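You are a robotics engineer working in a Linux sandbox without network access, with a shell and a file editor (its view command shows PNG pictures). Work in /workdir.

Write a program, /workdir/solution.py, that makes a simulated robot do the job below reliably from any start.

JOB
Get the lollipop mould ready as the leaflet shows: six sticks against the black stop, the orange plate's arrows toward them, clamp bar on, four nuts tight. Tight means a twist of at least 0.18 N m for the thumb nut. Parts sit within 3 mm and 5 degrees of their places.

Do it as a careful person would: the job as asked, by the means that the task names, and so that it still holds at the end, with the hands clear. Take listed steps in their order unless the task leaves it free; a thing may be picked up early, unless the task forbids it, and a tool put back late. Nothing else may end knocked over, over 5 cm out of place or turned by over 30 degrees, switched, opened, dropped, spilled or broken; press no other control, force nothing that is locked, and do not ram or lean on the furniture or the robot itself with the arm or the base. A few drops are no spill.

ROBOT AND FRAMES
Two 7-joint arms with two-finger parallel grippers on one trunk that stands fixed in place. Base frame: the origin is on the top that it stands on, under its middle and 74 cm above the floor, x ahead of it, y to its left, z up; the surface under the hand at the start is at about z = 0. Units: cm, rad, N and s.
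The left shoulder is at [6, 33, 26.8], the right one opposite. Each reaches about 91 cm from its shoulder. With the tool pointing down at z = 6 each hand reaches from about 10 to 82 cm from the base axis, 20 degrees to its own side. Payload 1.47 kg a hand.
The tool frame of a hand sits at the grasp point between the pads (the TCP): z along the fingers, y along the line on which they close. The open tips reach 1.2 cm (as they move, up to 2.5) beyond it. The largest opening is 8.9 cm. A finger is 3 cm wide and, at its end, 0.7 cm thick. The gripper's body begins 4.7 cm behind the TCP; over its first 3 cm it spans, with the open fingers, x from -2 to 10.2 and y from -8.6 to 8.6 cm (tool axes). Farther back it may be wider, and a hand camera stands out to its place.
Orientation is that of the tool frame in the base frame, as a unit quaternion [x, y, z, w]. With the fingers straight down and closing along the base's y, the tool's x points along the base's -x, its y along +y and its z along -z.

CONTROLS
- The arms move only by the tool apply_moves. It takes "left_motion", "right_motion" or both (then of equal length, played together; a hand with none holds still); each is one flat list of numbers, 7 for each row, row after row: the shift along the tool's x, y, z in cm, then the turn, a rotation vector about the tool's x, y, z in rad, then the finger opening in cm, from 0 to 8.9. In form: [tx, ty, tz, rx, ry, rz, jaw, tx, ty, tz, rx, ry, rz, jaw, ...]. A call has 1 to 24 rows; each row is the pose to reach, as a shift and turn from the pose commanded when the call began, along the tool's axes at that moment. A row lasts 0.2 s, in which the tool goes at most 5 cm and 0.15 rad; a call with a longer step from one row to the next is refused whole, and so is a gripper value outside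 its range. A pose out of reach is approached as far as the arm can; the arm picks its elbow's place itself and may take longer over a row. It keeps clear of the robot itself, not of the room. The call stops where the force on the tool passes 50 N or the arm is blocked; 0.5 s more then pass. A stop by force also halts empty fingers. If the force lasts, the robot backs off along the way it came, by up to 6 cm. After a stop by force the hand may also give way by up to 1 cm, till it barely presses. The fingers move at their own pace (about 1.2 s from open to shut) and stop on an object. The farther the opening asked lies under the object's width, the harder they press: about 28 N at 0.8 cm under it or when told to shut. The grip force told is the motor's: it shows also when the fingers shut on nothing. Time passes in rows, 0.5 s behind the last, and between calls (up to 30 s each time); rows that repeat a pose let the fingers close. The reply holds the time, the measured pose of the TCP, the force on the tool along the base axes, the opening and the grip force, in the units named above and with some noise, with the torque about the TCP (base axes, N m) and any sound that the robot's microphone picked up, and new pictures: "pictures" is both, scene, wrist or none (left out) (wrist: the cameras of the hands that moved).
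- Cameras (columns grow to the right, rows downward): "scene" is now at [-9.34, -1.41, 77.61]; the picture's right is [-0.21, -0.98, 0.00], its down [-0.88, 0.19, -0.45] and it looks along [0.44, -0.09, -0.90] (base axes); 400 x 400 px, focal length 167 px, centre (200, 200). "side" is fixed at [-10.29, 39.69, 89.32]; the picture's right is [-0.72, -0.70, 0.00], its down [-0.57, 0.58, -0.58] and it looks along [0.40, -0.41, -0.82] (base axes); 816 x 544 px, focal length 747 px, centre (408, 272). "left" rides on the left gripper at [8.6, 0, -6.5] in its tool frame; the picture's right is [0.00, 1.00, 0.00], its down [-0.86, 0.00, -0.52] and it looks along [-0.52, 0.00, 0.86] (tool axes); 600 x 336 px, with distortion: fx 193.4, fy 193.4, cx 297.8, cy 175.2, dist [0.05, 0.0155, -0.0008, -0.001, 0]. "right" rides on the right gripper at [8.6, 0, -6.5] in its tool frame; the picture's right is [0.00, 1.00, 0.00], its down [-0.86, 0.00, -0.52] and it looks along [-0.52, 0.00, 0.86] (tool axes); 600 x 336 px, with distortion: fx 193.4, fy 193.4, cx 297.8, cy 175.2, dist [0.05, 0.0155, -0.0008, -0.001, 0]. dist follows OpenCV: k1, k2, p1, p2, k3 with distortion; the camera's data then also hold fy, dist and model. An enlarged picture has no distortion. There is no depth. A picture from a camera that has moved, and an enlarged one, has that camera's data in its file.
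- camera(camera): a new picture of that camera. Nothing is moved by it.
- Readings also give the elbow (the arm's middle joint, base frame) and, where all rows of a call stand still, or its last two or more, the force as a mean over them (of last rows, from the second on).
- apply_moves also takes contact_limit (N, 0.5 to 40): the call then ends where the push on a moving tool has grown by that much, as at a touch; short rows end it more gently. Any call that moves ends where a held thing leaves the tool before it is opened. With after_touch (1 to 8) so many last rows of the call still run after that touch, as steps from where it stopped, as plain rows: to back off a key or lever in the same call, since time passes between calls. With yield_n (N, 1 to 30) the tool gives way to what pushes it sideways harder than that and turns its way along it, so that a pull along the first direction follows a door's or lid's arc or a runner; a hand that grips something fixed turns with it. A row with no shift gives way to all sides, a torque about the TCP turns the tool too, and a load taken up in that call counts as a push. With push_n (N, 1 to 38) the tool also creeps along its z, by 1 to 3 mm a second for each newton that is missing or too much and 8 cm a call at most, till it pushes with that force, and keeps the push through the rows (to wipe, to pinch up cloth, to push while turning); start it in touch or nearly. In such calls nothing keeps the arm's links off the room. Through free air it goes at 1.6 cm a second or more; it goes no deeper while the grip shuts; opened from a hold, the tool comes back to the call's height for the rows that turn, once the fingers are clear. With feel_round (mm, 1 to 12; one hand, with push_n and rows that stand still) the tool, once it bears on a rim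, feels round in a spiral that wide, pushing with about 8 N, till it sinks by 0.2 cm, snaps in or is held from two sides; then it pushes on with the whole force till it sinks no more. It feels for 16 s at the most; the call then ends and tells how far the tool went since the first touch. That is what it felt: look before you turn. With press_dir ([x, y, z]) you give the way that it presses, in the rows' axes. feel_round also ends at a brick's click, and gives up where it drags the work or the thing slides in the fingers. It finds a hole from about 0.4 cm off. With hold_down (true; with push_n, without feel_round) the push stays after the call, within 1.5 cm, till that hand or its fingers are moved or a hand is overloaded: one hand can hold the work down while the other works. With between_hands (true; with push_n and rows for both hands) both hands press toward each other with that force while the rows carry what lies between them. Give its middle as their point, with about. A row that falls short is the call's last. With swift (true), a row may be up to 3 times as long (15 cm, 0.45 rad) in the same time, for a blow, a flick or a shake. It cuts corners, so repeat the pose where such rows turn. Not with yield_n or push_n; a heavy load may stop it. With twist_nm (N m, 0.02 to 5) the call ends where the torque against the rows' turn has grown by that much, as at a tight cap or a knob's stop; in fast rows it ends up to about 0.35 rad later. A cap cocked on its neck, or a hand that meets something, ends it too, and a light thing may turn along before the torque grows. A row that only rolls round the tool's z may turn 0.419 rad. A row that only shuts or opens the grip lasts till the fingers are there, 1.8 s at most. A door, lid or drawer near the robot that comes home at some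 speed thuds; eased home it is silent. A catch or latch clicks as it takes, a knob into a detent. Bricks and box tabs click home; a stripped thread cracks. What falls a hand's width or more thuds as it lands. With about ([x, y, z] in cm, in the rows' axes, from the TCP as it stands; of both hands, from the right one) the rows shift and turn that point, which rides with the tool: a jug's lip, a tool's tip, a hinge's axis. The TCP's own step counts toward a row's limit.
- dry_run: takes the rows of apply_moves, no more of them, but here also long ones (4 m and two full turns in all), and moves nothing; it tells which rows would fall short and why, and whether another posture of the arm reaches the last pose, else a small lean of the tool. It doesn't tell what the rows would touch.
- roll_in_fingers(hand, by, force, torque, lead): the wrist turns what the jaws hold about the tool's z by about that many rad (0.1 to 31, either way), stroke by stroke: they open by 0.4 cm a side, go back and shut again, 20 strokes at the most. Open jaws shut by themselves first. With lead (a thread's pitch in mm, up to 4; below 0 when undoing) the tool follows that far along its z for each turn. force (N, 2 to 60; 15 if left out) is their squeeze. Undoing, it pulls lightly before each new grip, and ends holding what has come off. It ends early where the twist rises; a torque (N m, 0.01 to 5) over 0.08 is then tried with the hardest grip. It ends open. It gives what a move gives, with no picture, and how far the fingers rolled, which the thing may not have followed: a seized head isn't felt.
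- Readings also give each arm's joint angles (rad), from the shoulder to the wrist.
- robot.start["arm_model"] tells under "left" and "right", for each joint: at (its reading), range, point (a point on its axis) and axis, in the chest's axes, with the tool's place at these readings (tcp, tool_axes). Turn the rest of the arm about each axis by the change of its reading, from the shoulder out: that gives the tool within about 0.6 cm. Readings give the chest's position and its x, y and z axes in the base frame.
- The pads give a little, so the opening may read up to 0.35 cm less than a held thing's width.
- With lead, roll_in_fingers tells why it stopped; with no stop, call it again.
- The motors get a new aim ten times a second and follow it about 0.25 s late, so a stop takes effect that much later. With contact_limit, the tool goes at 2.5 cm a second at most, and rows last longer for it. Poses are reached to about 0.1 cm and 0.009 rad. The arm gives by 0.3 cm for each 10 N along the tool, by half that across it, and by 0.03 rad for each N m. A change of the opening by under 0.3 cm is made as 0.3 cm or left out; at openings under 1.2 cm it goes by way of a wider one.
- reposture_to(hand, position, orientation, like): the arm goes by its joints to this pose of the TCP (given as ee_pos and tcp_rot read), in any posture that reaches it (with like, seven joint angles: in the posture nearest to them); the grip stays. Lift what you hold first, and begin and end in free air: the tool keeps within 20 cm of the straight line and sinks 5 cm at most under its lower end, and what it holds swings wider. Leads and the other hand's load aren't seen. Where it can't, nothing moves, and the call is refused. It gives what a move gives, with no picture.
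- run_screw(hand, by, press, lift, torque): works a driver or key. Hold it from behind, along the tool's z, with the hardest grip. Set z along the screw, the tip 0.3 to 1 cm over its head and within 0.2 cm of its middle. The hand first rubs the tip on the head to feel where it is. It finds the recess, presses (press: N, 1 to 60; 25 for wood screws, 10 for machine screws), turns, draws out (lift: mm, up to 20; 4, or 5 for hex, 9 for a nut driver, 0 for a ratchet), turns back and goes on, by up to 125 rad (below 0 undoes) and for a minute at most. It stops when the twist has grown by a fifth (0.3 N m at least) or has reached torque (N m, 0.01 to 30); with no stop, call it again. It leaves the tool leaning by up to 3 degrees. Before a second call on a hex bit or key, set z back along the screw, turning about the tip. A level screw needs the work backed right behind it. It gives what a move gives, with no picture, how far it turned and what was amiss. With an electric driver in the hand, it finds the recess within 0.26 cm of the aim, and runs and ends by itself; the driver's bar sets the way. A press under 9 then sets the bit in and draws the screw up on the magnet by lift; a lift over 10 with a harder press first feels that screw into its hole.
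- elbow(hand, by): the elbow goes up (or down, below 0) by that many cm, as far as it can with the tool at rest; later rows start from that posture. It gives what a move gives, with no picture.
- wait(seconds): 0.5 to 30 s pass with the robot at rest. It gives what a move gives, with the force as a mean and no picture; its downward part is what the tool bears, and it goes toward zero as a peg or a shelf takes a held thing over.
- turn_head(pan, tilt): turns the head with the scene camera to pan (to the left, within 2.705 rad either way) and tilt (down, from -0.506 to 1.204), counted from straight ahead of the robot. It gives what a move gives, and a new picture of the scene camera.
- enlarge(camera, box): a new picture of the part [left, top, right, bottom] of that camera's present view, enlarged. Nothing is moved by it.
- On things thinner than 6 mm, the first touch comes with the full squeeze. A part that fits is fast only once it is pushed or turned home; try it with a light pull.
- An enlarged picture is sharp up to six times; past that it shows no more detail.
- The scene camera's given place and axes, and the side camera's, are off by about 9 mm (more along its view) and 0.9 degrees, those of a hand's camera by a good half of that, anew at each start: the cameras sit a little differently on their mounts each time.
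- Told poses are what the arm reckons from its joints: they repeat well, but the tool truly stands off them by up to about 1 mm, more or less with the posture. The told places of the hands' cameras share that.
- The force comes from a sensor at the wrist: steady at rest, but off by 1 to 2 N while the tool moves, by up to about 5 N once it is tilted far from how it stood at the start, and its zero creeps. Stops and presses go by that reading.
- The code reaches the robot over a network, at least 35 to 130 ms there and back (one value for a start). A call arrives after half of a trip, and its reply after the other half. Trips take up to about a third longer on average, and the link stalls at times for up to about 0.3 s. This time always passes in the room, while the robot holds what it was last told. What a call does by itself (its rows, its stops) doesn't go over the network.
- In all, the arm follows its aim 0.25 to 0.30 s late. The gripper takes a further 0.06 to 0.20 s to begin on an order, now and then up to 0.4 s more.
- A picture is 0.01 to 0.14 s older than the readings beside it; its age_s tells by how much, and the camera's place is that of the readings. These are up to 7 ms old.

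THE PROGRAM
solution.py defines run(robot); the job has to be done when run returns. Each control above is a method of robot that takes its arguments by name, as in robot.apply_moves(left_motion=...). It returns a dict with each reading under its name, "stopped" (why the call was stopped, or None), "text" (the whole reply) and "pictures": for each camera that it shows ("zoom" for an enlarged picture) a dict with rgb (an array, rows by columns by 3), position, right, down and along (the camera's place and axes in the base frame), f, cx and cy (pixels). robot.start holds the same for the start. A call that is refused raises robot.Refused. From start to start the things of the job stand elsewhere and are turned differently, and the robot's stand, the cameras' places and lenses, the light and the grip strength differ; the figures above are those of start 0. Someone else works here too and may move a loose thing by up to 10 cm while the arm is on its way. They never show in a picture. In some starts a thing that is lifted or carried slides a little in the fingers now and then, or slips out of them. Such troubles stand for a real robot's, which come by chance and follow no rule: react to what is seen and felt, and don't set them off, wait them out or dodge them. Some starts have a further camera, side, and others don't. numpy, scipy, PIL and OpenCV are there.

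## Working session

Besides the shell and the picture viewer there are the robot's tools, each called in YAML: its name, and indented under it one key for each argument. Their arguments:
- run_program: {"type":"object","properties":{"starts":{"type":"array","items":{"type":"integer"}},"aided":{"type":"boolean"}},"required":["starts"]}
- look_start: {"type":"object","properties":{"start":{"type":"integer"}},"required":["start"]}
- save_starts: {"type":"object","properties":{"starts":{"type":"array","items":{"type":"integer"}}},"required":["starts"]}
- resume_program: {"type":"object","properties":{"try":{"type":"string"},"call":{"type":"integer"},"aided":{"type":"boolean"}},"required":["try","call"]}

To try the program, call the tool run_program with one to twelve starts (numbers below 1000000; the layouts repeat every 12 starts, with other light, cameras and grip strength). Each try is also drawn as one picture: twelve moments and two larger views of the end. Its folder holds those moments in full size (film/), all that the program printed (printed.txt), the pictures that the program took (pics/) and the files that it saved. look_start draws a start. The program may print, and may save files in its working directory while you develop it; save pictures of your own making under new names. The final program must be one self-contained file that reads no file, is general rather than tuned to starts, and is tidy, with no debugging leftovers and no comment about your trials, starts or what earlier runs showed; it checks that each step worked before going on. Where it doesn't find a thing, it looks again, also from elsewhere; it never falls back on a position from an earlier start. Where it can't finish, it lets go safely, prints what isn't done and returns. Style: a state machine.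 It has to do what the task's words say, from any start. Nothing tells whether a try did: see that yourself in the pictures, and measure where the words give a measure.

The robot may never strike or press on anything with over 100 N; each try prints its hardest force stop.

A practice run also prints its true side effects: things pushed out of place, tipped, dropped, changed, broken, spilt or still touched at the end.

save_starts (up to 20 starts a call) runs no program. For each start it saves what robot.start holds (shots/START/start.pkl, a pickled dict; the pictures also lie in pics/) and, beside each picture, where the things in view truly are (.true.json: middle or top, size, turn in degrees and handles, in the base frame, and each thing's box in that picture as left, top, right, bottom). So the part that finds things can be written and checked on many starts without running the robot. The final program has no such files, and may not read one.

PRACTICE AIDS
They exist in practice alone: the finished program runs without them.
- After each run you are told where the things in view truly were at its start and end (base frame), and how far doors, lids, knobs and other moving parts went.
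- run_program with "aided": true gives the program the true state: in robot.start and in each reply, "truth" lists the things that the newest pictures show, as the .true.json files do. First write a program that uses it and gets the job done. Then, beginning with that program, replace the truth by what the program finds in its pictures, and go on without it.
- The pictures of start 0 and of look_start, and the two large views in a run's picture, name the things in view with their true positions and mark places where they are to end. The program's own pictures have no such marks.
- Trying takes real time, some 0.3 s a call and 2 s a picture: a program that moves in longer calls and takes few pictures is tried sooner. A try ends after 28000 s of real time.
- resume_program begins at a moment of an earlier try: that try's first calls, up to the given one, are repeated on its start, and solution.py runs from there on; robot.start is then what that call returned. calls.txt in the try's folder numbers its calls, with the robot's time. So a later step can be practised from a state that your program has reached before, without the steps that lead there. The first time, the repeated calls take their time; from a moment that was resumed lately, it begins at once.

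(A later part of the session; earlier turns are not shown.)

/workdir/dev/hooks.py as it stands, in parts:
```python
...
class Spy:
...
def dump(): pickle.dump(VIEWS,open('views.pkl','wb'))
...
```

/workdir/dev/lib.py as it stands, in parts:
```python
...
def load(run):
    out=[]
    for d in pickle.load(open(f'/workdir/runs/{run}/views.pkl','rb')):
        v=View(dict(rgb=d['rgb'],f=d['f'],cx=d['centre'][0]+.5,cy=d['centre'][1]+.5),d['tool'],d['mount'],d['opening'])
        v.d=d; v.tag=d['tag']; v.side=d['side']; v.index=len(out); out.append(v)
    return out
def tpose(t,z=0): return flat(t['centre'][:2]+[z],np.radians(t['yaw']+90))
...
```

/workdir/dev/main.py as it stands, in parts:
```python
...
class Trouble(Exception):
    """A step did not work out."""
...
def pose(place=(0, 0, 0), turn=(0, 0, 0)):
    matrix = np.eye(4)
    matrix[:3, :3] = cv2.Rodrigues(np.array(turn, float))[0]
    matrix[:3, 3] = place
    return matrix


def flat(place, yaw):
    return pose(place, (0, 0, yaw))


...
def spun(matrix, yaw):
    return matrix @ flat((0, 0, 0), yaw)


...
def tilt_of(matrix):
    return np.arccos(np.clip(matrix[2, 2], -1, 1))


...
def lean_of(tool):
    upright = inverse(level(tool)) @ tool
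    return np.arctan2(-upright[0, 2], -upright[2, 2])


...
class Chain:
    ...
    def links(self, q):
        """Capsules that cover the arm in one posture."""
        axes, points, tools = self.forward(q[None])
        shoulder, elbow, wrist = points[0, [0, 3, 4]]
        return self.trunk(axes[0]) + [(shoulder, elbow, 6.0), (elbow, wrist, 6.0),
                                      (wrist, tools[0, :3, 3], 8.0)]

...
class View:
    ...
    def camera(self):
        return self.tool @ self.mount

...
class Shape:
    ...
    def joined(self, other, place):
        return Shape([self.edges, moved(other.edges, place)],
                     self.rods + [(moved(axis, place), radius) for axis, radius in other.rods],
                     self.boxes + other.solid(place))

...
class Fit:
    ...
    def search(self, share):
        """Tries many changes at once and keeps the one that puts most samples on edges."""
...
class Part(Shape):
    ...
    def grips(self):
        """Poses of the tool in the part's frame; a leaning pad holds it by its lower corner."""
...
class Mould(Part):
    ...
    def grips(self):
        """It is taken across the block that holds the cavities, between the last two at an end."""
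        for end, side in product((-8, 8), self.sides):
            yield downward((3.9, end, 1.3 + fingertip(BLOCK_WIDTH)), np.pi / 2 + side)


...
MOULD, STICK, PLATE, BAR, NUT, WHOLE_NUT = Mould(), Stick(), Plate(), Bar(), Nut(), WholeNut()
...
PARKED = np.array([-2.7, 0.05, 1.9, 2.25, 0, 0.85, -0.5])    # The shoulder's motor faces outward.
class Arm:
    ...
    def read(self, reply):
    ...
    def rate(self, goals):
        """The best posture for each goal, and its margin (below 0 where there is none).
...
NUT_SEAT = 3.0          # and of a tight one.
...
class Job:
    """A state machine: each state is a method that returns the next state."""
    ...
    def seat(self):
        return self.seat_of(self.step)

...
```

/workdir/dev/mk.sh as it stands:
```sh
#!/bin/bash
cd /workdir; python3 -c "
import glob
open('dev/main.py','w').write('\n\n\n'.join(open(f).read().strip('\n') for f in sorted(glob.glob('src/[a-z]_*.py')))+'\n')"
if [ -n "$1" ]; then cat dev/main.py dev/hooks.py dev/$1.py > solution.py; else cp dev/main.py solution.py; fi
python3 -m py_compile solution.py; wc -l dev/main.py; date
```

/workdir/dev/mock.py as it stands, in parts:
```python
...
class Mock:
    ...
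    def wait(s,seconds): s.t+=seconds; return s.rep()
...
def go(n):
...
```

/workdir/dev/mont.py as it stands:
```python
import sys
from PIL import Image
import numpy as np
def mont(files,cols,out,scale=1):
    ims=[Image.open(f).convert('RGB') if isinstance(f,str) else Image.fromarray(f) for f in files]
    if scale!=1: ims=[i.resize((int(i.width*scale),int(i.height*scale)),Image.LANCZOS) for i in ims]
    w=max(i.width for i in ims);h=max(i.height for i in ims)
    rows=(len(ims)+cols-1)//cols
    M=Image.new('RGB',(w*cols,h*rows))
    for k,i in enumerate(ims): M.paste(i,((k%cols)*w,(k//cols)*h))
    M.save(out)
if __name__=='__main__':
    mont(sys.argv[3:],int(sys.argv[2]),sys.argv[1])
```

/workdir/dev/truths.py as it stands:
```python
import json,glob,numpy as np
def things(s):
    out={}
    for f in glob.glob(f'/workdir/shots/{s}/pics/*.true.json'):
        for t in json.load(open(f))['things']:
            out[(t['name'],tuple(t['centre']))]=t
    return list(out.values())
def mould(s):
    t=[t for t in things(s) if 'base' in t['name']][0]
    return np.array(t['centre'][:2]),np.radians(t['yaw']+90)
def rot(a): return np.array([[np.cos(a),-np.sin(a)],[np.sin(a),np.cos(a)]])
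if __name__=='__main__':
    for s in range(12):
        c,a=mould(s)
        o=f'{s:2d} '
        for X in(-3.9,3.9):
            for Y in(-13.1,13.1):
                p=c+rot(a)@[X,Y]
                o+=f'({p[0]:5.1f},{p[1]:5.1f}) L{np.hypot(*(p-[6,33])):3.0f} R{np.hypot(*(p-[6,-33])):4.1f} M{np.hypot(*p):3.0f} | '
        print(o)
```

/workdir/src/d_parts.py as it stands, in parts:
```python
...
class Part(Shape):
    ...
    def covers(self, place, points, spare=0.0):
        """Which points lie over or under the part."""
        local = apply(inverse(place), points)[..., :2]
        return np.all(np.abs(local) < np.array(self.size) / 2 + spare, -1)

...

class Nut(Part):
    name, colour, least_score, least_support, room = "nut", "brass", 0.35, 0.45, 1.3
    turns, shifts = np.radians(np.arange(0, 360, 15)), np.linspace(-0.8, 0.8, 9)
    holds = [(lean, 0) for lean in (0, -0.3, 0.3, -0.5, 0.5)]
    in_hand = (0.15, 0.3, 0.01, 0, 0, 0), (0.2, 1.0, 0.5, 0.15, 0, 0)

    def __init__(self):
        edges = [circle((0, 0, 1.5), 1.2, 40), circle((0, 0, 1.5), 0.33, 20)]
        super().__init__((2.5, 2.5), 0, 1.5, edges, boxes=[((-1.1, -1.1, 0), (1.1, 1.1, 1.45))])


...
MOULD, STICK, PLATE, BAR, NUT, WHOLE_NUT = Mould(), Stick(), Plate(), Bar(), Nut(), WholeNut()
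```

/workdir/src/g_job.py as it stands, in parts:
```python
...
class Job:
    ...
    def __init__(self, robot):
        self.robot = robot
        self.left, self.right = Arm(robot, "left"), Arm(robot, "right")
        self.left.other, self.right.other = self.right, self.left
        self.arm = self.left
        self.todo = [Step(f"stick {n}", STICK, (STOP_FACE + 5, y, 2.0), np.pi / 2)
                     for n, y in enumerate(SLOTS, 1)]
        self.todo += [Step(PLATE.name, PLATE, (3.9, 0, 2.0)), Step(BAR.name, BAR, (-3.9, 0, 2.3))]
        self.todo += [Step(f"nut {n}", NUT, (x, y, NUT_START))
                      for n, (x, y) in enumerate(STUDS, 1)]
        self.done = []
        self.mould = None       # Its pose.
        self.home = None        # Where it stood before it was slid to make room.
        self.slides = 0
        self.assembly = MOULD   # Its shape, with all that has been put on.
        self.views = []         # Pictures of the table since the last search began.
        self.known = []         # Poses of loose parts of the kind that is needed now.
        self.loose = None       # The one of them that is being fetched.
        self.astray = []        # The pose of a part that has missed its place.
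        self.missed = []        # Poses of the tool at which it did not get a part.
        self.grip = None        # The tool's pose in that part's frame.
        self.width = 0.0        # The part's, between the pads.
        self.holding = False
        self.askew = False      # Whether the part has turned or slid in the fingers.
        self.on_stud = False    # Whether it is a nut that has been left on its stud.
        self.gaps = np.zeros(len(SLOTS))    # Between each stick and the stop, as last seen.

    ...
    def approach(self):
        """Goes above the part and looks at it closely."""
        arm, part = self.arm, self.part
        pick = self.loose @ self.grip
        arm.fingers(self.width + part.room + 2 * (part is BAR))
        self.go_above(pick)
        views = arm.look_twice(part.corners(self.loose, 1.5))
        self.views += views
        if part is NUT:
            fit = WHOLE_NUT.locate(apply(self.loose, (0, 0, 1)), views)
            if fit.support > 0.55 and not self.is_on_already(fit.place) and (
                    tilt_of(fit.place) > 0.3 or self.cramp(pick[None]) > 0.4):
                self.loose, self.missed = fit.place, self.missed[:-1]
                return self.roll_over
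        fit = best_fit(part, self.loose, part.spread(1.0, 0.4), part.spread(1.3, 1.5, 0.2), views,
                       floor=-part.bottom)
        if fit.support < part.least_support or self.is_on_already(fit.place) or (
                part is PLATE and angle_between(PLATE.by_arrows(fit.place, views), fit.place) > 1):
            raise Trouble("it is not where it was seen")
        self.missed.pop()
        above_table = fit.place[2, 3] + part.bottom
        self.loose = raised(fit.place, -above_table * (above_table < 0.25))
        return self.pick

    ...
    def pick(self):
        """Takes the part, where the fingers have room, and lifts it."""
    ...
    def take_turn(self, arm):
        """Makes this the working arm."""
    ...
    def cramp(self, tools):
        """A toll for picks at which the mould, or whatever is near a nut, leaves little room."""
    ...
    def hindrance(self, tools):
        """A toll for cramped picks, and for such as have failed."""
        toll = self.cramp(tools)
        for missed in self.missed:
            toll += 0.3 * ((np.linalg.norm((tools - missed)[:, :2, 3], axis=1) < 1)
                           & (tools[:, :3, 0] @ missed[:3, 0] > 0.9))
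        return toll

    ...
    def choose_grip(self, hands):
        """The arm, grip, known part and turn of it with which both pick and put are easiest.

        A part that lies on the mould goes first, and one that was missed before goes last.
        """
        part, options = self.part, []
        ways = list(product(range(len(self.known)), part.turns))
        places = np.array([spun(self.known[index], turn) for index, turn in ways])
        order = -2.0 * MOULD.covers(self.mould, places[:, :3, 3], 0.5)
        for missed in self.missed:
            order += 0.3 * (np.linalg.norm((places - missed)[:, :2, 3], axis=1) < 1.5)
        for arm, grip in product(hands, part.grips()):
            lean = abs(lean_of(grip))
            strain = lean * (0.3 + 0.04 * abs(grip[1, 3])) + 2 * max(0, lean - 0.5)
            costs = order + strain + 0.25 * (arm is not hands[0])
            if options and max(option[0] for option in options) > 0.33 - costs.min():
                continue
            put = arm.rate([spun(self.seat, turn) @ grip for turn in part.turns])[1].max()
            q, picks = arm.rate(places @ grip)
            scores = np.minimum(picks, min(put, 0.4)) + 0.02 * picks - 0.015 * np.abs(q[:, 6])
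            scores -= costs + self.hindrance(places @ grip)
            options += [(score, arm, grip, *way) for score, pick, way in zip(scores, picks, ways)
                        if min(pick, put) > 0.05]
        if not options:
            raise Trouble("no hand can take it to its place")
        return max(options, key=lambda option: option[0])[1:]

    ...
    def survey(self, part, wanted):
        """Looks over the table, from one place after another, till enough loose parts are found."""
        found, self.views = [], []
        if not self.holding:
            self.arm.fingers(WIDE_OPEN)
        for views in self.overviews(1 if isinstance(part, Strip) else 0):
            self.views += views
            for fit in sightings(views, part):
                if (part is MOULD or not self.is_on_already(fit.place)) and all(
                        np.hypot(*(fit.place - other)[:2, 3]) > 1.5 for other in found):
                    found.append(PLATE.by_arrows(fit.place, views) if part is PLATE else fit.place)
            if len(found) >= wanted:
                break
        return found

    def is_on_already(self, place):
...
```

```bash
cd /workdir && cat dev/mock.py; cat dev/stress.py | head -80; ls shots | tr '\n' ' '; grep -n "def sightings" -A45 src/c_vision.py; cat src/f_driver.py
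```

```text
import lib,sys
from lib import *
from truths import things
class Refused(Exception): pass
class Mock:
    Refused=Refused
    def __init__(s,n):
        s.start=pickle.load(open(f'/workdir/shots/{n}/start.pkl','rb')); s.t=0; s.log=[]
        s.ch={h:Chain(s.start['arm_model'][h],np.array(s.start['chest position'])) for h in('left','right')}
        s.q={h:np.array(s.start[h+'_joint angles']) for h in s.ch}; s.w={h:8.9 for h in s.ch}; s.tz=0; s.turn=0; s.n={'r':0,'a':0,'short':0}
    def T(s,h): return s.ch[h].forward(s.q[h][None])[2][0]
    def rep(s,stopped=None):
        r={'stopped':stopped,'text':''}
        for h in s.ch:
            T=s.T(h); r.update({h+'_ee_pos':T[:3,3],h+'_tcp_rot':Rotation.from_matrix(T[:3,:3]).as_quat(),h+'_joint angles':s.q[h],h+'_grip_width':s.w[h],h+'_contact_force':[0,0,0],h+'_wrist_torque':[0,0,s.tz]})
        return r
    def play(s,kw,check):
        h='left' if 'left_motion' in kw else 'right'; rows=np.reshape(kw[h+'_motion'],(-1,7)); T=s.T(h); q=s.q[h]; A=pose(kw.get('about',(0,0,0))); last=T; ok=True
        assert len(rows)<=24,len(rows)
        for r in rows:
            G=T@A@pose(r[:3],r[3:6])@inverse(A)
            if check: assert gap(G,last)<5.001 and angle_between(G,last)<(0.419 if abs(r[3])+abs(r[4])<1e-9 else 0.1501),(gap(G,last),angle_between(G,last))
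            last=G; q,re=s.ch[h].solve(G[None],q[None],8); q=q[0]; ok&=bool(re[0]) and s.ch[h].slack(q[None])[0]>0
        return h,q,ok,rows
    def wait(s,seconds): s.t+=seconds; return s.rep()
    def dry_run(s,**kw):
        ok=s.play(kw,False)[2]; s.n['short']+=not ok
        return {'text':'ok' if ok else 'short'}
    def apply_moves(s,**kw):
        h,q,ok,rows=s.play(kw,True); s.q[h]=q; s.t+=0.6+0.2*len(rows); s.n['a']+=1
        j=rows[-1,6]; w=s.job.part.size[0] if s.job.todo else 0; s.w[h]=max(j,w) if j<w else j
        if j>2.6: s.tz=0
        if 'twist_nm' in kw:
            s.turn+=np.linalg.norm(rows[-1,3:6])
            if s.turn>40 or kw['twist_nm']>0.15: s.turn=0; return s.rep('torque')
        return s.rep()
    def reposture_to(s,hand,position,like,orientation):
        q=np.array(like); s.t+=0.6+np.abs(q-s.q[hand]).max()/0.75; s.q[hand]=q; s.n['r']+=1; return s.rep()
class FFit:
    def __init__(s,shape,guess,*a,**k): s.place=guess; s.support=1
lib.Fit=FFit
class FView:
    def plan(s,*a): return np.full((8,8,3),(75,100,83),np.uint8),None,np.zeros((8,8,3))+99
    def shows(s,p,b): return np.zeros((8,8),bool)
Arm.look=lambda s,p=None:FView()
lib.taken_up=lambda v,p:np.zeros(p.shape[:-1],bool)
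WholeNut.locate=lambda s,m,v:FFit(None,flat(m,0))
Plate.by_arrows=lambda s,p,v:p
def go(n):
    T=things(n%12); r=Mock(n); J=Job(r); r.job=J
    def sight(views,part):
        nm={MOULD:'mould base',STICK:'lollipop stick',PLATE:'top plate',BAR:'clamp bar',NUT:'thumb nut'}[part]
        return [FFit(None,spun(tpose(t,part.rest_height),np.pi/2*(part is STICK))) for t in T if nm in t['name']]
    lib.sightings=sight; lib.true_mount=lambda f,t:(t,J.mould,0)
    o=[]
    cg=J.choose_grip; cs=J.choose_sweep
    def g(h): x=cg(h); o.append(f"{J.step.name[0]}{x[0].side[0].upper()}{lean_of(x[1]):.1f}".replace('-0.0','').replace('0.0','')); return x
    def w(): x=cs(); o.append(f"[{x[0].side[0].upper()}{x[2]:.1f}]"); return x
    rp=J.roomier_place
    def rr(): x=rp(); o.append(f"room {J.room_round(J.mould):.1f}->{J.room_round(x):.1f} {(x-J.mould)[:2,3].round(1)} {yaw_of(x)-yaw_of(J.mould):.2f}"); return x
    J.roomier_place=rr
    J.choose_grip=g; J.choose_sweep=w
    t0=time.time(); J.run(); print(n,f'sim {r.t:.0f} cpu {time.time()-t0:.0f}',r.n,' '.join(o))
for n in map(int,sys.argv[1:]): go(n)
import sys,copy,io,contextlib
src=open('mock.py').read().replace("for n in map(int,sys.argv[1:]): go(n)","")
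exec(src)
_things=things
SIZE={'mould base':(13.2,29),'lollipop stick':(10,.5),'top plate':(5.6,29),'clamp bar':(1.8,29),'thumb nut':(2.5,2.5)}
def kind(t): return next((k for k in SIZE if k in t['name']),None)
def pts(t):
    w,l=SIZE[kind(t)]; return apply(tpose(t),[(a,b,0) for a in np.linspace(-w/2,w/2,5) for b in np.linspace(-l/2,l/2,15)])[:,:2]
def free(t,T):
    P=pts(t)
    if min(np.linalg.norm(P-c,axis=1).min()-r for c,r in(((6,33),7.2),((6,-33),7.2),((0,0),5.5)))<0 or P[:,0].min()<3 or P[:,0].max()>50: return False
    return all(np.linalg.norm(P[:,None]-pts(o)[None],axis=2).min()>2 for o in T if o is not t and not(kind(o)==kind(t)=='lollipop stick'))
def shuffled(seed):
    g=np.random.default_rng(seed)
    while True:
        T=[t for t in copy.deepcopy(_things(seed%12)) if kind(t)]
        U=[]
        for t in T:
            if not any(kind(u)==kind(t) and np.linalg.norm(np.subtract(u['centre'],t['centre']))<1 for u in U): U.append(t)
        T=U; d=g.uniform((-2,-4,0),(3,10 if seed%12!=10 else 2,0))
        for t in T: t['centre']=(t['centre']+d).tolist()
        if all(free(t,[]) for t in T): break
    moved=[]
    for k in g.permutation(len(T))[:5]:
        t=T[k]; old=t['centre'],t['yaw']
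        for _ in range(30):
            a=g.uniform(0,7); r=g.uniform(3,10); t['centre']=(np.array(old[0])+(r*np.cos(a),r*np.sin(a),0)).tolist(); t['yaw']=old[1]+g.uniform(-20,20)
            if free(t,T): moved.append((kind(t).split()[-1],np.round(t['centre'][:2]).tolist(),round(t['yaw']))); break
        else: t['centre'],t['yaw']=old
    return T,moved
if __name__=='__main__':
  for seed in range(int(sys.argv[1]),int(sys.argv[2])):
    T,moved=shuffled(seed); things=lambda n:T
    out=io.StringIO()
    with contextlib.redirect_stdout(out): go(seed%12)
    L=out.getvalue().splitlines()
    if len(L)>2 or len(sys.argv)>3:
        m=[t for t in T if 'base' in t['name']][0]
        print('SEED',seed,np.round(m['centre'][:2],1),round(m['yaw']),moved); print('   '+'\n   '.join(dict.fromkeys(L)),flush=True)
0 1 10 11 118 2 221 3 4 5 6 7 8 9 338:def sightings(views, part):
339-    """Fits of the part wherever two views agree that it lies on or just above the table."""
340-    eyes = [view.camera[:3, 3] for view in views]
341-    first, second = (spot(view, part, part.rest_height + part.middle) for view in views)
342-    fits = []
343-    for a, b in product(first, second):
344-        rays = np.c_[a[:3, 3] - eyes[0], eyes[1] - b[:3, 3]]
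345-        shares = np.linalg.lstsq(rays, eyes[1] - eyes[0], rcond=None)[0]
346-        miss = np.linalg.norm(eyes[0] + rays @ shares - eyes[1])
347-        height = eyes[0][2] + shares[0] * rays[2, 0] - part.middle
348-        if (miss > 0.5 + part.size[1] / 20 or not -3 < height < 6
349-                or abs(np.sin(yaw_of(a) - yaw_of(b))) > 0.15):
350-            continue
351-        guesses = []
352-        for z in {np.clip(height, 0, part.rest_height + more) for more in (1, 4)}:
353-            place = eyes[0] + rays[:, 0] * (z + part.middle - eyes[0][2]) / rays[2, 0]
354-            guesses += [flat((*place[:2], z), yaw_of(a) + turn) for turn in part.sides]
355-        spreads = part.spread(1.2, 1.2), part.spread(1.2, 2, 0.2)
356-        fits.append(max((best_fit(part, guess, *spreads, views) for guess in guesses),
357-                        key=lambda fit: fit.support))
358-    return [fit for fit in sorted(fits, key=lambda fit: -fit.support)
359-            if fit.support > part.least_support and fit.place[2, 3] + part.middle < 5]
360-

# ------------------------------------------------------------------------------------ screwing

NUT_START = 3.6         # Height of the underside of a nut that has just been set on its stud,
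NUT_SEAT = 3.0          # and of a tight one.
TIGHT = 0.21            # N m; the job asks for 0.18.
NUT_GRIP = next(NUT.grips())


class Driver:
    """Turns a nut about its stud with strokes of the hand that all start at the same yaw."""

    def __init__(self, arm, foot, first, sweep):
        self.arm, self.foot, self.first, self.sweep = arm, foot.copy(), first, sweep
        self.turned = 0.0
        self.idle_twist = 0.0

    @staticmethod
    def sweeps(arm, foot, margin):
        """Stretches (first yaw, angle, first posture) through which the hand can turn there."""
        step = np.pi / 18
        yaws = -np.arange(0, 2 * np.pi, step)
        q, scores = arm.postures([flat((*foot[:2], NUT_SEAT), yaw) @ NUT_GRIP for yaw in yaws])
        for swing in range(len(SWINGS)):
            jump = np.abs(np.roll(q[:, swing], -1, 0) - q[:, swing]).max(1)
            good = scores[:, swing] > margin
            onward = np.tile(good & np.roll(good, -1) & (jump < 0.45), 2)
            for start in np.flatnonzero((onward & ~np.roll(onward, 1))[:len(yaws)]):
                steps = min(np.argmin(onward[start:]), 28)
                if steps >= 2:
                    yield yaws[start], steps * step, q[start, swing]

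    def tool_at(self, turned):
        return flat(self.foot, self.first - turned) @ NUT_GRIP

    def twist(self):
        """The torque with which the nut resists."""
        return self.arm.torque[2] - self.idle_twist

    def angle(self):
        """How far the hand is into its stroke."""
        middle = self.sweep / 2
        return middle + wrap(yaw_of(self.tool_at(middle)) - yaw_of(self.arm.tool))

    def roll(self, angle, step, sink=0.0, **options):
        """Turns the hand clockwise about its own axis."""
        count = int(abs(angle) / step) + 1
        rows = [(0, 0, share * sink, 0, 0, share * angle, self.arm.jaw)
                for share in np.arange(1, count + 1) / count]
        return self.arm.send(np.ravel(rows).tolist(), **options)

    def regrip(self):
        """Opens, goes back to the start of the stroke and shuts on the nut again."""
        arm, start = self.arm, self.tool_at(0)
        arm.fingers(NUT.size[0] + 1.0)
        if self.angle() > 0.05:
            self.roll(-self.angle(), 0.4)
        if gap(arm.aim, start) > 0.05 or angle_between(arm.aim, start) > 0.02:
            arm.move(start)
        self.idle_twist = arm.torque[2]
        arm.fingers(0)
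        if abs(arm.width - NUT.size[0]) > 0.3:
            raise Trouble("the fingers did not find the nut on its stud")

    def stroke(self, angle, step, torque=None):
        """Turns the held nut on; given a torque, it ends and tells if the nut resists with that."""
        if self.angle() > self.sweep - 0.15:
            self.regrip()
        before = self.angle()
        angle = min(angle, self.sweep - before)
        lead = THREAD_PITCH / (2 * np.pi) * (self.foot[2] > NUT_SEAT)
        limit = {"twist_nm": max(0.02, torque - self.twist())} if torque else {}
        stopped = self.roll(angle, step, lead * angle, **limit)
        gained = self.angle() - before
        if "torque" not in (stopped or "") and (stopped or gained < angle / 3):
            raise Trouble("the hand was stopped while turning")
        self.turned += gained
        self.foot[2] -= lead * gained
        return bool(stopped)

    def take_hold(self):
        arm = self.arm
        arm.move(raised(self.tool_at(0), 4), raised(self.tool_at(0), 1.6))
        if arm.feel(self.tool_at(0), 5, step=0.3):
            raise Trouble("the fingers met something on the way down")
        while not arm.in_reach([self.tool_at(turned) for turned in np.linspace(0, self.sweep, 16)]):
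            self.sweep *= 0.8
            if self.sweep < 0.25:
                raise Trouble("the hand has no room to turn it")
        self.regrip()

    def run_down(self):
        while not self.stroke(self.sweep, 0.4, 0.1):
            if self.turned > 9 * 2 * np.pi:
                raise Trouble("it does not take its thread")

    def tighten(self):
        """Turns the nut till it resists with the torque asked for, then on till the pads slip."""
        if not any(self.stroke(0.5, 0.05, TIGHT) for _ in range(8)):
            raise Trouble("it does not get tight")
        enough = self.turned + 1.4
        while self.turned < enough:
            self.stroke(0.8, 0.05)
        self.arm.fingers(NUT.size[0] + 1.0)
```

save_starts:
  starts: [236]

```text
shots/236: start.pkl, pics/000_scene.true.json, pics/000_right.true.json, pics/000_left.true.json, pics/000_side.true.json
```

```bash
cd /workdir/dev && cat lib.py | head -30; python3 - <<'E'
import json
for t in json.load(open('/workdir/shots/236/pics/000_scene.true.json')):
    if any(k in t['name'] for k in('mould','nut','plate','bar','stick')): print(t['name'],t['centre'],t['yaw'])
E
cat > aa1.py <<'E'
import sys
src=open('mock.py').read().replace("for n in map(int,sys.argv[1:]): go(n)","")
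exec(src)
import json
r=Mock(236); J=Job(r); r.job=J
T=json.load(open('/workdir/shots/236/pics/000_scene.true.json'))
m=[t for t in T if 'mould base' in t['name']][0]
J.mould=tpose(m,0); print(J.mould.round(2))
while len(J.todo)>1:
    s=J.todo.pop(0); J.done.append(s); J.assembly=J.assembly.joined(s.part,s.seat)
for a in (J.left,J.right): a.mould=J.mould; a.resting=a.chain.links(PARKED)
J.width=2.5
print('seat',J.seat[:3,3])
for P in [(15.6,30.7)]:
  for arm in (J.left,J.right):
    for grip in NUT.grips():
        sc=arm.rate([flat((*P,0),t)@grip for t in NUT.turns])[1]
        put=arm.rate([spun(J.seat,t)@grip for t in NUT.turns])[1].max()
        print(arm.side,round(lean_of(grip),1),'put',round(put,2),np.round(np.maximum(sc,-1),1).tolist())
E
python3 aa1.py
```

```text
import sys,pickle,glob,time,os
sys.path[:0]=['/workdir/dev']
exec(''.join(open(f).read() for f in sorted(glob.glob('/workdir/src/[a-z]_*.py'))))
from mont import mont
np.set_printoptions(precision=3,suppress=True,linewidth=200)
def load(run):
    out=[]
    for d in pickle.load(open(f'/workdir/runs/{run}/views.pkl','rb')):
        v=View(dict(rgb=d['rgb'],f=d['f'],cx=d['centre'][0]+.5,cy=d['centre'][1]+.5),d['tool'],d['mount'],d['opening'])
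        v.d=d; v.tag=d['tag']; v.side=d['side']; v.index=len(out); out.append(v)
    return out
def tpose(t,z=0): return flat(t['centre'][:2]+[z],np.radians(t['yaw']+90))
def draw(v,items,scale=1.0,hidden=()):
    im=cv2.resize(v.rgb,None,fx=scale,fy=scale,interpolation=cv2.INTER_CUBIC)
    for sh,pl in items:
        rows=sh.outline(apply(inverse(pl),v.camera[:3,3]));P=apply(pl,rows[:,:3]);P=P[v.shows(P,sh.solid(pl)+list(hidden))]
        for u in v.project(P): cv2.circle(im,tuple(np.round(((u+0.5)*scale-0.5)*8).astype(int).tolist()),6,(255,0,0),-1,cv2.LINE_AA,3)
    return imTraceback (most recent call last):
  File "<stdin>", line 3, in <module>
  File "<stdin>", line 3, in <genexpr>
TypeError: string indices must be integers, not 'str'
Traceback (most recent call last):
  File "/workdir/dev/aa1.py", line 7, in <module>
    m=[t for t in T if 'mould base' in t['name']][0]
                                       ~^^^^^^^^
TypeError: string indices must be integers, not 'str'
```

```bash
cd /workdir/dev && cat truths.py; head -c 600 /workdir/shots/236/pics/000_scene.true.json
```

```text
import json,glob,numpy as np
def things(s):
    out={}
    for f in glob.glob(f'/workdir/shots/{s}/pics/*.true.json'):
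        for t in json.load(open(f))['things']:
            out[(t['name'],tuple(t['centre']))]=t
    return list(out.values())
def mould(s):
    t=[t for t in things(s) if 'base' in t['name']][0]
    return np.array(t['centre'][:2]),np.radians(t['yaw']+90)
def rot(a): return np.array([[np.cos(a),-np.sin(a)],[np.sin(a),np.cos(a)]])
if __name__=='__main__':
    for s in range(12):
        c,a=mould(s)
        o=f'{s:2d} '
        for X in(-3.9,3.9):
            for Y in(-13.1,13.1):
                p=c+rot(a)@[X,Y]
                o+=f'({p[0]:5.1f},{p[1]:5.1f}) L{np.hypot(*(p-[6,33])):3.0f} R{np.hypot(*(p-[6,-33])):4.1f} M{np.hypot(*p):3.0f} | '
        print(o)
{"time_s": 0.0, "things": [{"name": "lollipop mould base", "centre": [25.6, -6.0, 2.0], "size": [29.0, 13.4, 3.9], "yaw": -100.0, "tilt": 0, "foot_top_z": [0.0, 3.9], "box": [159, 171, 227, 202]}, {"name": "lollipop stick", "centre": [32.8, 32.1, 1.9], "size": [0.5, 0.5, 10.0], "yaw": -85.0, "tilt": 90, "foot_top_z": [1.6, 2.3]}, {"name": "lollipop stick", "centre": [33.1, 28.5, 1.9], "size": [0.5, 0.5, 10.0], "yaw": -85.0, "tilt": 90, "foot_top_z": [1.6, 2.3]}, {"name": "lollipop stick", "centre": [33.4, 24.9, 1.9], "size": [0.5, 0.5, 10.0], "yaw": -85.0, "tilt": 90, "foot_top_z": [1.6, 2.3]}
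```

```bash
cd /workdir/dev && sed -i "s#^T=json.load.*#T=things(236)#" aa1.py && python3 - <<'E'
from truths import things
for t in things(236): print(t['name'],t['centre'],t['yaw'],t['size'])
E
python3 aa1.py
```

```text
lollipop mould base [25.6, -6.0, 2.0] -100.0 [29.0, 13.4, 3.9]
lollipop stick [32.8, 32.1, 1.9] -85.0 [0.5, 0.5, 10.0]
lollipop stick [33.1, 28.5, 1.9] -85.0 [0.5, 0.5, 10.0]
lollipop stick [33.4, 24.9, 1.9] -85.0 [0.5, 0.5, 10.0]
lollipop stick [33.8, 21.3, 1.9] -85.0 [0.5, 0.5, 10.0]
lollipop stick [34.1, 17.7, 1.9] -85.0 [0.5, 0.5, 10.0]
lollipop stick [34.4, 14.1, 1.9] -85.0 [0.5, 0.5, 10.0]
mould top plate [34.1, -41.4, 1.9] -103.0 [29.0, 5.6, 1.0]
clamp bar [26.3, -39.5, 1.8] -103.0 [29.0, 1.8, 0.7]
thumb nut [12.7, 24.6, 0.8] -109.0 [2.6, 2.6, 1.5]
thumb nut [21.2, 29.1, 0.8] -104.0 [2.6, 2.6, 1.5]
thumb nut [12.7, 13.5, 0.8] -100.0 [2.6, 2.6, 1.5]
thumb nut [24.7, 15.7, 0.8] -99.0 [2.6, 2.6, 1.5]
mould leaflet [52.1, -2.5, 13.3] -92.0 [42.0, 19.3, 26.5]
sprinkles tub [63.5, 47.0, 4.8] -90.0 [14.8, 14.8, 9.6]
cocoa butter tub [63.5, 28.5, 4.8] -90.0 [14.8, 14.8, 9.6]
[[ 0.98  0.17  0.   25.6 ]
 [-0.17  0.98  0.   -6.  ]
 [ 0.    0.    1.    0.  ]
 [ 0.    0.    0.    1.  ]]
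seat [24.034  7.578  3.6  ]
left -0.0 put 1.0 [-1.0, -1.0, -1.0, -1.0, -1.0, -1.0, -1.0, -1.0, -1.0, -1.0, -1.0, -1.0, -1.0, -1.0, -1.0, -1.0, -1.0, -1.0, -1.0, -1.0, -1.0, -1.0, -1.0, -1.0]
left -0.3 put 1.0 [-1.0, -1.0, -0.6, -0.4, -0.3, -0.3, -0.3, -0.3, -0.5, -1.0, -1.0, -1.0, -1.0, -1.0, -1.0, -1.0, -1.0, -1.0, -1.0, -1.0, -1.0, -1.0, -1.0, -1.0]
left 0.3 put 1.0 [-1.0, -1.0, -1.0, -1.0, -1.0, -1.0, -1.0, -1.0, -1.0, -1.0, -1.0, -1.0, -1.0, -1.0, -1.0, -1.0, -1.0, -1.0, -1.0, -1.0, -1.0, -1.0, -1.0, -1.0]
left -0.5 put 1.0 [-0.9, -0.2, 0.0, 0.1, 0.1, 0.1, 0.1, 0.1, 0.0, -0.1, -0.8, -1.0, -1.0, -1.0, -1.0, -1.0, -1.0, -1.0, -1.0, -1.0, -1.0, -1.0, -1.0, -1.0]
left 0.5 put 0.99 [-1.0, -1.0, -1.0, -1.0, -1.0, -1.0, -1.0, -1.0, -1.0, -1.0, -1.0, -1.0, -0.9, -0.2, -0.5, -0.9, -1.0, -1.0, -1.0, -0.9, -0.6, -0.2, -0.8, -1.0]
right -0.0 put 1.0 [-1.0, -1.0, -1.0, -1.0, -1.0, -1.0, -1.0, -1.0, -1.0, -1.0, -1.0, -1.0, -1.0, -1.0, -1.0, -1.0, -1.0, -1.0, -1.0, -1.0, -1.0, -1.0, -1.0, -1.0]
right -0.3 put 1.0 [-1.0, -0.7, -0.1, -0.1, -0.0, -0.0, -0.0, -0.1, -0.1, -0.5, -1.0, -1.0, -1.0, -1.0, -1.0, -1.0, -1.0, -1.0, -1.0, -1.0, -1.0, -1.0, -1.0, -1.0]
right 0.3 put 1.0 [-1.0, -1.0, -1.0, -1.0, -1.0, -1.0, -1.0, -1.0, -1.0, -1.0, -1.0, -1.0, -1.0, -1.0, -1.0, -1.0, -1.0, -1.0, -1.0, -1.0, -1.0, -0.5, -1.0, -1.0]
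right -0.5 put 1.0 [-0.9, -0.2, 0.0, 0.1, 0.1, 0.1, 0.1, 0.1, -1.0, -1.0, -1.0, -1.0, -1.0, -1.0, -1.0, -1.0, -1.0, -1.0, -1.0, -1.0, -1.0, -1.0, -1.0, -1.0]
right 0.5 put 1.0 [-1.0, -1.0, -1.0, -1.0, -1.0, -1.0, -1.0, -1.0, -1.0, -1.0, -1.0, -1.0, -0.9, -0.6, -0.9, -1.0, -1.0, -1.0, -1.0, -0.9, -1.0, -1.0, -1.0, -1.0]
```

```bash
cd /workdir/dev && cat > aa2.py <<'E'
exec(open('aa1.py').read().split("print('seat'")[0])
NUT.holds=[(l,0) for l in(-0.5,-0.7,-0.9)]
G=list(NUT.grips())
for name,c,R,B in(('L',(6,33),(8,9,10,11),(-130,-90,-50,-15,20,60)),('M',(0,0),(6.5,8,9.5),(0,45,90))):
  for rad in R:
    o=f'{name} r{rad} '
    for b in B:
        P=np.array(c)+rad*np.array([np.cos(np.radians(b)),np.sin(np.radians(b))])
        o+=f'| b{b} '
        for arm in (J.left,J.right):
            o+=arm.side[0]+' '+' '.join(f"{max(-.9,arm.rate([flat((*P,0),t)@g for t in NUT.turns])[1].max()):4.1f}" for g in G)+' '
    print(o,flush=True)
for arm in (J.left,J.right): print([round(arm.rate([spun(J.seat,t)@g for t in NUT.turns])[1].max(),2) for g in G])
E
time python3 aa2.py
```

```text
[[ 0.98  0.17  0.   25.6 ]
 [-0.17  0.98  0.   -6.  ]
 [ 0.    0.    1.    0.  ]
 [ 0.    0.    0.    1.  ]]
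L r8 | b-130 l -0.8 -0.7 -0.9 r -0.8 -0.7 -0.9 | b-90 l -0.8 -0.7 -0.9 r -0.8 -0.7 -0.9 | b-50 l -0.8 -0.7 -0.9 r -0.8 -0.7 -0.9 | b-15 l -0.8 -0.7 -0.9 r -0.8 -0.7 -0.9 | b20 l -0.8 -0.7 -0.9 r -0.8 -0.8 -0.9 | b60 l -0.8 -0.7 -0.9 r -0.9 -0.9 -0.9 
L r9 | b-130 l -0.3 -0.7 -0.9 r -0.3 -0.7 -0.9 | b-90 l -0.3 -0.7 -0.9 r -0.3 -0.7 -0.9 | b-50 l -0.3 -0.7 -0.9 r -0.3 -0.7 -0.9 | b-15 l -0.3 -0.7 -0.9 r -0.3 -0.7 -0.9 | b20 l -0.3 -0.7 -0.9 r -0.4 -0.7 -0.9 | b60 l -0.3 -0.7 -0.9 r -0.9 -0.9 -0.9 
L r10 | b-130 l  0.2 -0.7 -0.9 r  0.2 -0.7 -0.9 | b-90 l  0.2 -0.7 -0.9 r  0.2 -0.7 -0.9 | b-50 l  0.2 -0.7 -0.9 r  0.2 -0.7 -0.9 | b-15 l  0.2 -0.7 -0.9 r  0.2 -0.7 -0.9 | b20 l  0.2 -0.7 -0.9 r  0.1 -0.7 -0.9 | b60 l  0.2 -0.7 -0.9 r -0.9 -0.9 -0.9 
L r11 | b-130 l  0.5 -0.7 -0.9 r  0.7 -0.7 -0.9 | b-90 l  0.5 -0.7 -0.9 r  0.7 -0.7 -0.9 | b-50 l  0.5 -0.7 -0.9 r  0.7 -0.7 -0.9 | b-15 l  0.5 -0.7 -0.9 r  0.7 -0.7 -0.9 | b20 l  0.5 -0.7 -0.9 r  0.6 -0.7 -0.9 | b60 l  0.5 -0.7 -0.9 r -0.9 -0.7 -0.9 
M r6.5 | b0 l -0.8 -0.7 -0.9 r -0.8 -0.7 -0.9 | b45 l -0.8 -0.7 -0.9 r -0.8 -0.7 -0.9 | b90 l -0.8 -0.7 -0.9 r -0.8 -0.7 -0.9 
M r8 | b0 l -0.1 -0.7 -0.9 r -0.1 -0.7 -0.9 | b45 l -0.1 -0.7 -0.9 r -0.1 -0.7 -0.9 | b90 l -0.1 -0.7 -0.9 r -0.1 -0.7 -0.9 
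M r9.5 | b0 l  0.6 -0.7 -0.9 r  0.6 -0.7 -0.9 | b45 l  0.7 -0.7 -0.9 r  0.7 -0.7 -0.9 | b90 l  0.5 -0.7 -0.9 r  0.7 -0.7 -0.9 
[np.float64(1.0), np.float64(1.0), np.float64(0.12)]
[np.float64(1.0), np.float64(1.0), np.float64(0.12)]
real	0m10.984s
user	0m10.797s
sys	0m0.168s
```

```bash
cd /workdir/dev && cat > aa2.py <<'E'
exec(open('aa1.py').read().split("print('seat'")[0])
NUT.holds=[(l,0) for l in(-0.5,0.5,0.7,0.9,1.1)]
G=list(NUT.grips())
ways = list(product((0.3, 0.7, *WHOLE_NUT.stroke), (0, 1.15, -1.15)))
G2=[pose((0,0,1))@WHOLE_NUT.grip(l,o) for l,o in ways]
print(ways)
for name,c,R,B in(('L',(6,33),(7.5,8,9,10,11),(-90,-15,60)),('M',(0,0),(6,6.5,8),(0,90))):
  for rad in R:
    for b in B:
        o=f'{name} r{rad} '
        P=np.array(c)+rad*np.array([np.cos(np.radians(b)),np.sin(np.radians(b))])
        o+=f'| b{b} '
        for arm in (J.left,J.right):
            o+=arm.side[0]+' '+' '.join(f"{max(-.9,arm.rate([flat((*P,0),t)@g for t in NUT.turns])[1].max()):4.1f}" for g in G)+' ;'+' '.join(f"{max(-.9,arm.rate([flat((*P,0),t)@g for t in NUT.turns])[1].max()):4.1f}" for g in G2[4:9])+' '
        print(o,flush=True)
for arm in (J.left,J.right): print([round(arm.rate([spun(J.seat,t)@g for t in NUT.turns])[1].max(),2) for g in G])
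E
time python3 aa2.py
```

```text
[[ 0.98  0.17  0.   25.6 ]
 [-0.17  0.98  0.   -6.  ]
 [ 0.    0.    1.    0.  ]
 [ 0.    0.    0.    1.  ]]
[(0.3, 0), (0.3, 1.15), (0.3, -1.15), (0.7, 0), (0.7, 1.15), (0.7, -1.15), (1.1, 0), (1.1, 1.15), (1.1, -1.15), (-0.35, 0), (-0.35, 1.15), (-0.35, -1.15)]
L r7.5 | b-90 l -0.9 -0.9 -0.9 -0.8 -0.7 ;-0.9 -0.3 -0.2 -0.4 -0.0 r -0.9 -0.9 -0.9 -0.8 -0.8 ;-0.9 -0.3 -0.2 -0.5 -0.0 
L r7.5 | b-15 l -0.9 -0.9 -0.9 -0.8 -0.7 ;-0.9 -0.3 -0.2 -0.4 -0.0 r -0.9 -0.9 -0.9 -0.8 -0.7 ;-0.9 -0.3 -0.2 -0.4  0.1 
L r7.5 | b60 l -0.9 -0.9 -0.9 -0.8 -0.7 ;-0.9 -0.3 -0.2 -0.4 -0.0 r -0.9 -0.9 -0.9 -0.9 -0.9 ;-0.9 -0.9 -0.9 -0.9 -0.9 
L r8 | b-90 l -0.8 -0.9 -0.8 -0.6 -0.5 ;-0.8 -0.1 -0.0 -0.2  0.2 r -0.8 -0.9 -0.8 -0.6 -0.5 ;-0.8 -0.0 -0.0 -0.2  0.2 
L r8 | b-15 l -0.8 -0.9 -0.8 -0.6 -0.5 ;-0.8 -0.1 -0.0 -0.2  0.2 r -0.8 -0.9 -0.8 -0.6 -0.5 ;-0.9 -0.1  0.1 -0.2  0.3 
L r8 | b60 l -0.8 -0.9 -0.8 -0.6 -0.5 ;-0.8 -0.1 -0.0 -0.2  0.2 r -0.9 -0.9 -0.9 -0.9 -0.9 ;-0.9 -0.9 -0.9 -0.9 -0.9 
L r9 | b-90 l -0.3 -0.5 -0.3 -0.1 -0.1 ;-0.3  0.4  0.4  0.2  0.6 r -0.3 -0.5 -0.3 -0.1 -0.1 ;-0.3  0.5  0.5  0.2  0.7 
L r9 | b-15 l -0.3 -0.5 -0.3 -0.1 -0.1 ;-0.3  0.4  0.5  0.2  0.7 r -0.3 -0.9 -0.3 -0.1  0.0 ;-0.4  0.4  0.6  0.3  0.8 
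L r9 | b60 l -0.3 -0.5 -0.3 -0.1 -0.1 ;-0.3  0.4  0.5  0.2  0.7 r -0.9 -0.9 -0.9 -0.9 -0.9 ;-0.9 -0.9 -0.9 -0.9 -0.9 
L r10 | b-90 l  0.2 -0.1  0.2  0.3  0.4 ; 0.1  0.9  0.7  0.6  0.9 r  0.2 -0.1  0.2  0.4  0.4 ; 0.2  0.9  0.9  0.7  1.0 
L r10 | b-15 l  0.2 -0.1  0.2  0.4  0.4 ; 0.1  0.9  0.9  0.7  0.9 r  0.2 -0.5  0.1  0.4  0.5 ; 0.1  0.9  1.0  0.8  1.0 
L r10 | b60 l  0.2 -0.1  0.2  0.4  0.4 ; 0.2  0.9  0.9  0.7  0.9 r -0.9 -0.9 -0.9 -0.9 -0.9 ;-0.9 -0.9 -0.9 -0.9 -0.9 
L r11 | b-90 l  0.5  0.1  0.6  0.7  0.8 ; 0.6  1.0  0.9  0.9  0.9 r  0.7  0.3  0.7  0.8  0.9 ; 0.6  1.0  1.0  1.0  1.0 
L r11 | b-15 l  0.5  0.1  0.7  0.9  0.9 ; 0.6  1.0  1.0  0.9  1.0 r  0.7 -0.1  0.6  0.9  1.0 ; 0.6  1.0  1.0  1.0  1.0 
L r11 | b60 l  0.5  0.1  0.7  0.9  0.9 ; 0.6  1.0  1.0  0.9  1.0 r -0.9 -0.9 -0.9 -0.9 -0.9 ;-0.9 -0.9 -0.9 -0.9 -0.7 
M r6 | b0 l -0.9 -0.9 -0.9 -0.8 -0.7 ;-0.9 -0.1 -0.2 -0.4  0.1 r -0.9 -0.9 -0.9 -0.8 -0.7 ;-0.9 -0.1 -0.2 -0.4  0.1 
M r6 | b90 l -0.9 -0.9 -0.9 -0.9 -0.8 ;-0.9 -0.2 -0.4 -0.5 -0.2 r -0.9 -0.9 -0.9 -0.9 -0.8 ;-0.9 -0.1 -0.3 -0.5 -0.1 
M r6.5 | b0 l -0.8 -0.8 -0.7 -0.6 -0.5 ;-0.7  0.2  0.1 -0.2  0.3 r -0.8 -0.8 -0.7 -0.6 -0.5 ;-0.7  0.2  0.1 -0.2  0.3 
M r6.5 | b90 l -0.8 -0.9 -0.7 -0.6 -0.6 ;-0.7  0.0 -0.2 -0.3 -0.0 r -0.8 -0.9 -0.7 -0.7 -0.5 ;-0.7  0.0 -0.1 -0.3  0.2 
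M r8 | b0 l -0.1 -0.1  0.1  0.2  0.3 ; 0.0  0.9  0.8  0.6  1.0 r -0.1 -0.1  0.1  0.2  0.3 ; 0.0  0.9  0.8  0.6  1.0 
M r8 | b90 l -0.1 -0.1 -0.1  0.0  0.0 ;-0.0  0.6  0.4  0.3  0.5 r -0.1 -0.2 -0.0  0.0  0.2 ;-0.0  0.6  0.6  0.4  0.8 
[np.float64(1.0), np.float64(0.99), np.float64(1.0), np.float64(1.0), np.float64(0.99)]
[np.float64(1.0), np.float64(1.0), np.float64(1.0), np.float64(1.0), np.float64(1.0)]
real	0m22.425s
user	0m22.044s
sys	0m0.126s
```

```bash
cd /workdir && cp -r src src_v8 && python3 - <<'E'
import re
def sub(path, old, new):
    s=open(path).read(); assert s.count(old)==1,(path,old,s.count(old)); open(path,'w').write(s.replace(old,new))
g='src/g_job.py'
sub('src/d_parts.py','''class Nut(Part):
    name,''','''class Nut(Part):
    """Its last hold only serves to take it away from the foot of an arm or of the mast."""

    name,''')
sub('src/d_parts.py',"for lean in (0, -0.3, 0.3, -0.5, 0.5)]","for lean in (0, -0.3, 0.3, -0.5, 0.5)] + [(1.1, -0.6)]")
sub(g,'''        self.grip = None        # The tool's''','''        self.mirages = []       # Kinds and poses of sightings that a close look did not bear out.
        self.grip = None        # The tool's''')
sub(g,'''                    tilt_of(fit.place) > 0.3 or self.cramp(pick[None]) > 0.4):''',
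'''                    tilt_of(fit.place) > 0.3 or self.cramp(pick[None]) > 0.4 or lean_of(pick) > 1):''')
sub(g,'''            raise Trouble("it is not where it was seen")''','''            self.mirages.append((part, self.loose))
            raise Trouble("it is not where it was seen")''')
sub(g,'''        A part that lies on the mould goes first, and one that was missed before goes last.
''','''        A part that lies on the mould goes first.  One that was missed before goes last, and the
        hand then keeps more room to move in.
''')
sub(g,'''        order = -2.0 * MOULD.covers(self.mould, places[:, :3, 3], 0.5)
        for missed in self.missed:
            order += 0.3 * (np.linalg.norm((places - missed)[:, :2, 3], axis=1) < 1.5)
''','''        misses = sum(np.linalg.norm((places - missed)[:, :2, 3], axis=1) < 1.5
                     for missed in self.missed)
        order = 0.3 * misses - 2.0 * MOULD.covers(self.mould, places[:, :3, 3], 0.5)
''')
sub(g,'''            scores -= costs + self.hindrance(places @ grip)
''','''            scores -= costs + self.hindrance(places @ grip) + 1.5 * misses * (picks < 0.3)
''')
sub(g,'''        """Looks over the table, from one place after another, till enough loose parts are found."""
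        found, self.views = [], []
''','''        """Looks over the table, from one place after another, till enough loose parts are found.

        Sightings that have misled before count only while there are no better ones.
        """
        def doubt(place):
            return sum(kind is part and np.hypot(*(place - other)[:2, 3]) < 1.5
                       for kind, other in self.mirages)

        found, self.views = [], []
''')
sub(g,'''            if len(found) >= wanted:
                break
        return found
''','''            if sum(not doubt(place) for place in found) >= wanted:
                break
        return [place for place in found if doubt(place) == min(map(doubt, found))]
''')
E
awk 'length>100{print FILENAME": "FNR}' src/*.py
cat > dev/t_by.py <<'E'

import re
def run(robot):
    S=re.search(r'start(\d+)',os.getcwd()).group(1)
    d=pickle.load(open(f'/workdir/shots/{S}/start.pkl','rb'))
    st=dict(d); st.update({k:v for k,v in robot.wait(seconds=0.5).items() if k!='pictures'})
    st['pictures']={s:robot.camera(camera=s)['pictures'][s] for s in ('left','right')}
    spy=Spy(robot); spy.start=st
    J=Job(spy)
    try:
        J.left.jaw=J.left.width; J.right.jaw=J.right.width
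        while len(J.todo)>1:
            step=J.todo.pop(0); J.done.append(step)
            if step.part is NUT: step.seat[2,3]=NUT_SEAT
            J.assembly=J.assembly.joined(step.part,step.seat)
        T=[t for t in spy.camera(camera='scene')['truth']+spy.camera(camera='left')['truth'] if 'mould base' in t['name']][0]
        J.mould=J.right.mould=flat((*(np.array(T['centre'][:2])-0.11*np.array([np.cos(np.radians(T['yaw']+90)),np.sin(np.radians(T['yaw']+90))])),0),np.radians(T['yaw']+90))
        J.take_turn(J.left)
        J.prepare=J.make_room
        J.run()
    except Exception: traceback.print_exc()
    finally: dump()
E
dev/mk.sh t_by; tail -3 runs/058_start236/calls.txt
```

```text
1934 dev/main.py
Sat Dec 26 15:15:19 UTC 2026
1150 1620.6 s apply_moves
1151 1622.3 s reposture_to
1152 1626.0 s reposture_to
```

resume_program:
  try: "058_start236"
  call: 1152
  aided: true

```text
start 236: the program ran to its end; ended at 2277 s after 544 calls; force stops 0; side effects: none; picture: runs/060_start236/film.png
truly, at the start (base frame, cm): lollipop mould base middle [25.6, -6.0, 2.0], turned -100.0 degrees; lollipop stick middle [32.8, 32.1, 1.9], turned -85.0 degrees; lollipop stick middle [33.1, 28.5, 1.9], turned -85.0 degrees; lollipop stick middle [33.4, 24.9, 1.9], turned -85.0 degrees; lollipop stick middle [33.8, 21.3, 1.9], turned -85.0 degrees; lollipop stick middle [34.1, 17.7, 1.9], turned -85.0 degrees; lollipop stick middle [34.4, 14.1, 1.9], turned -85.0 degrees; mould top plate middle [34.1, -41.4, 1.9], turned -103.0 degrees; clamp bar middle [26.3, -39.5, 1.8], turned -103.0 degrees; thumb nut middle [12.7, 24.6, 0.8], turned -109.0 degrees; thumb nut middle [21.2, 29.1, 0.8], turned -104.0 degrees; thumb nut middle [12.7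, 13.5, 0.8], turned -100.0 degrees; thumb nut middle [24.7, 15.7, 0.8], turned -99.0 degrees; mould leaflet middle [52.1, -2.5, 13.3], turned -92.0 degrees; sprinkles tub middle [63.5, 47.0, 4.8], turned -90.0 degrees; cocoa butter tub middle [63.5, 28.5, 4.8], turned -90.0 degrees
truly, at the end (base frame, cm): lollipop mould base middle [25.5, -6.0, 2.0], turned -100.0 degrees; lollipop stick middle [26.2, 4.0, 2.0], turned -100.0 degrees; lollipop stick middle [24.8, -3.9, 2.0], turned -100.0 degrees; lollipop stick middle [25.5, 0.1, 2.0], turned -100.0 degrees; lollipop stick middle [22.7, -15.6, 2.0], turned -100.0 degrees; lollipop stick middle [23.4, -11.7, 2.0], turned -100.0 degrees; lollipop stick middle [24.1, -7.7, 2.0], turned -100.0 degrees; mould top plate middle [29.1, -6.6, 2.5], turned -100.0 degrees; clamp bar middle [21.4, -5.3, 2.6], turned -100.0 degrees; thumb nut middle [26.8, -19.5, 3.7], turned -114.0 degrees; thumb nut middle [15.6, 30.7, 0.8], turned -104.0 degrees; thumb nut middle [19.2, -18.2, 3.7], turned -132.0 degrees; thumb nut middle [31.4, 6.2, 3.7], turned -164.0 degrees; milk powder tub middle [63.5, -57.0, 4.8], turned -90.0 degrees; plate rest middle [30.2, -40.5, 0.7], turned -103.0 degrees; sprinkles tub middle [63.5, 47.0, 4.8], turned -90.0 degrees
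nut 4: it is not where it was seen
nut 4: the left hand cannot get down to it
nut 4: the left hand cannot get down to it
nut 4: the left hand cannot get down to it
nut 4: it is not where it was seen
nut 4: the left hand cannot get down to it
nut 4: the left hand cannot get down to it
nut 4: the left hand finds no way to [16.7 31.8 12. ]
nut 4: the left hand cannot get down to it
nut 4: the right hand cannot get down to it
Not done: nut 4
```

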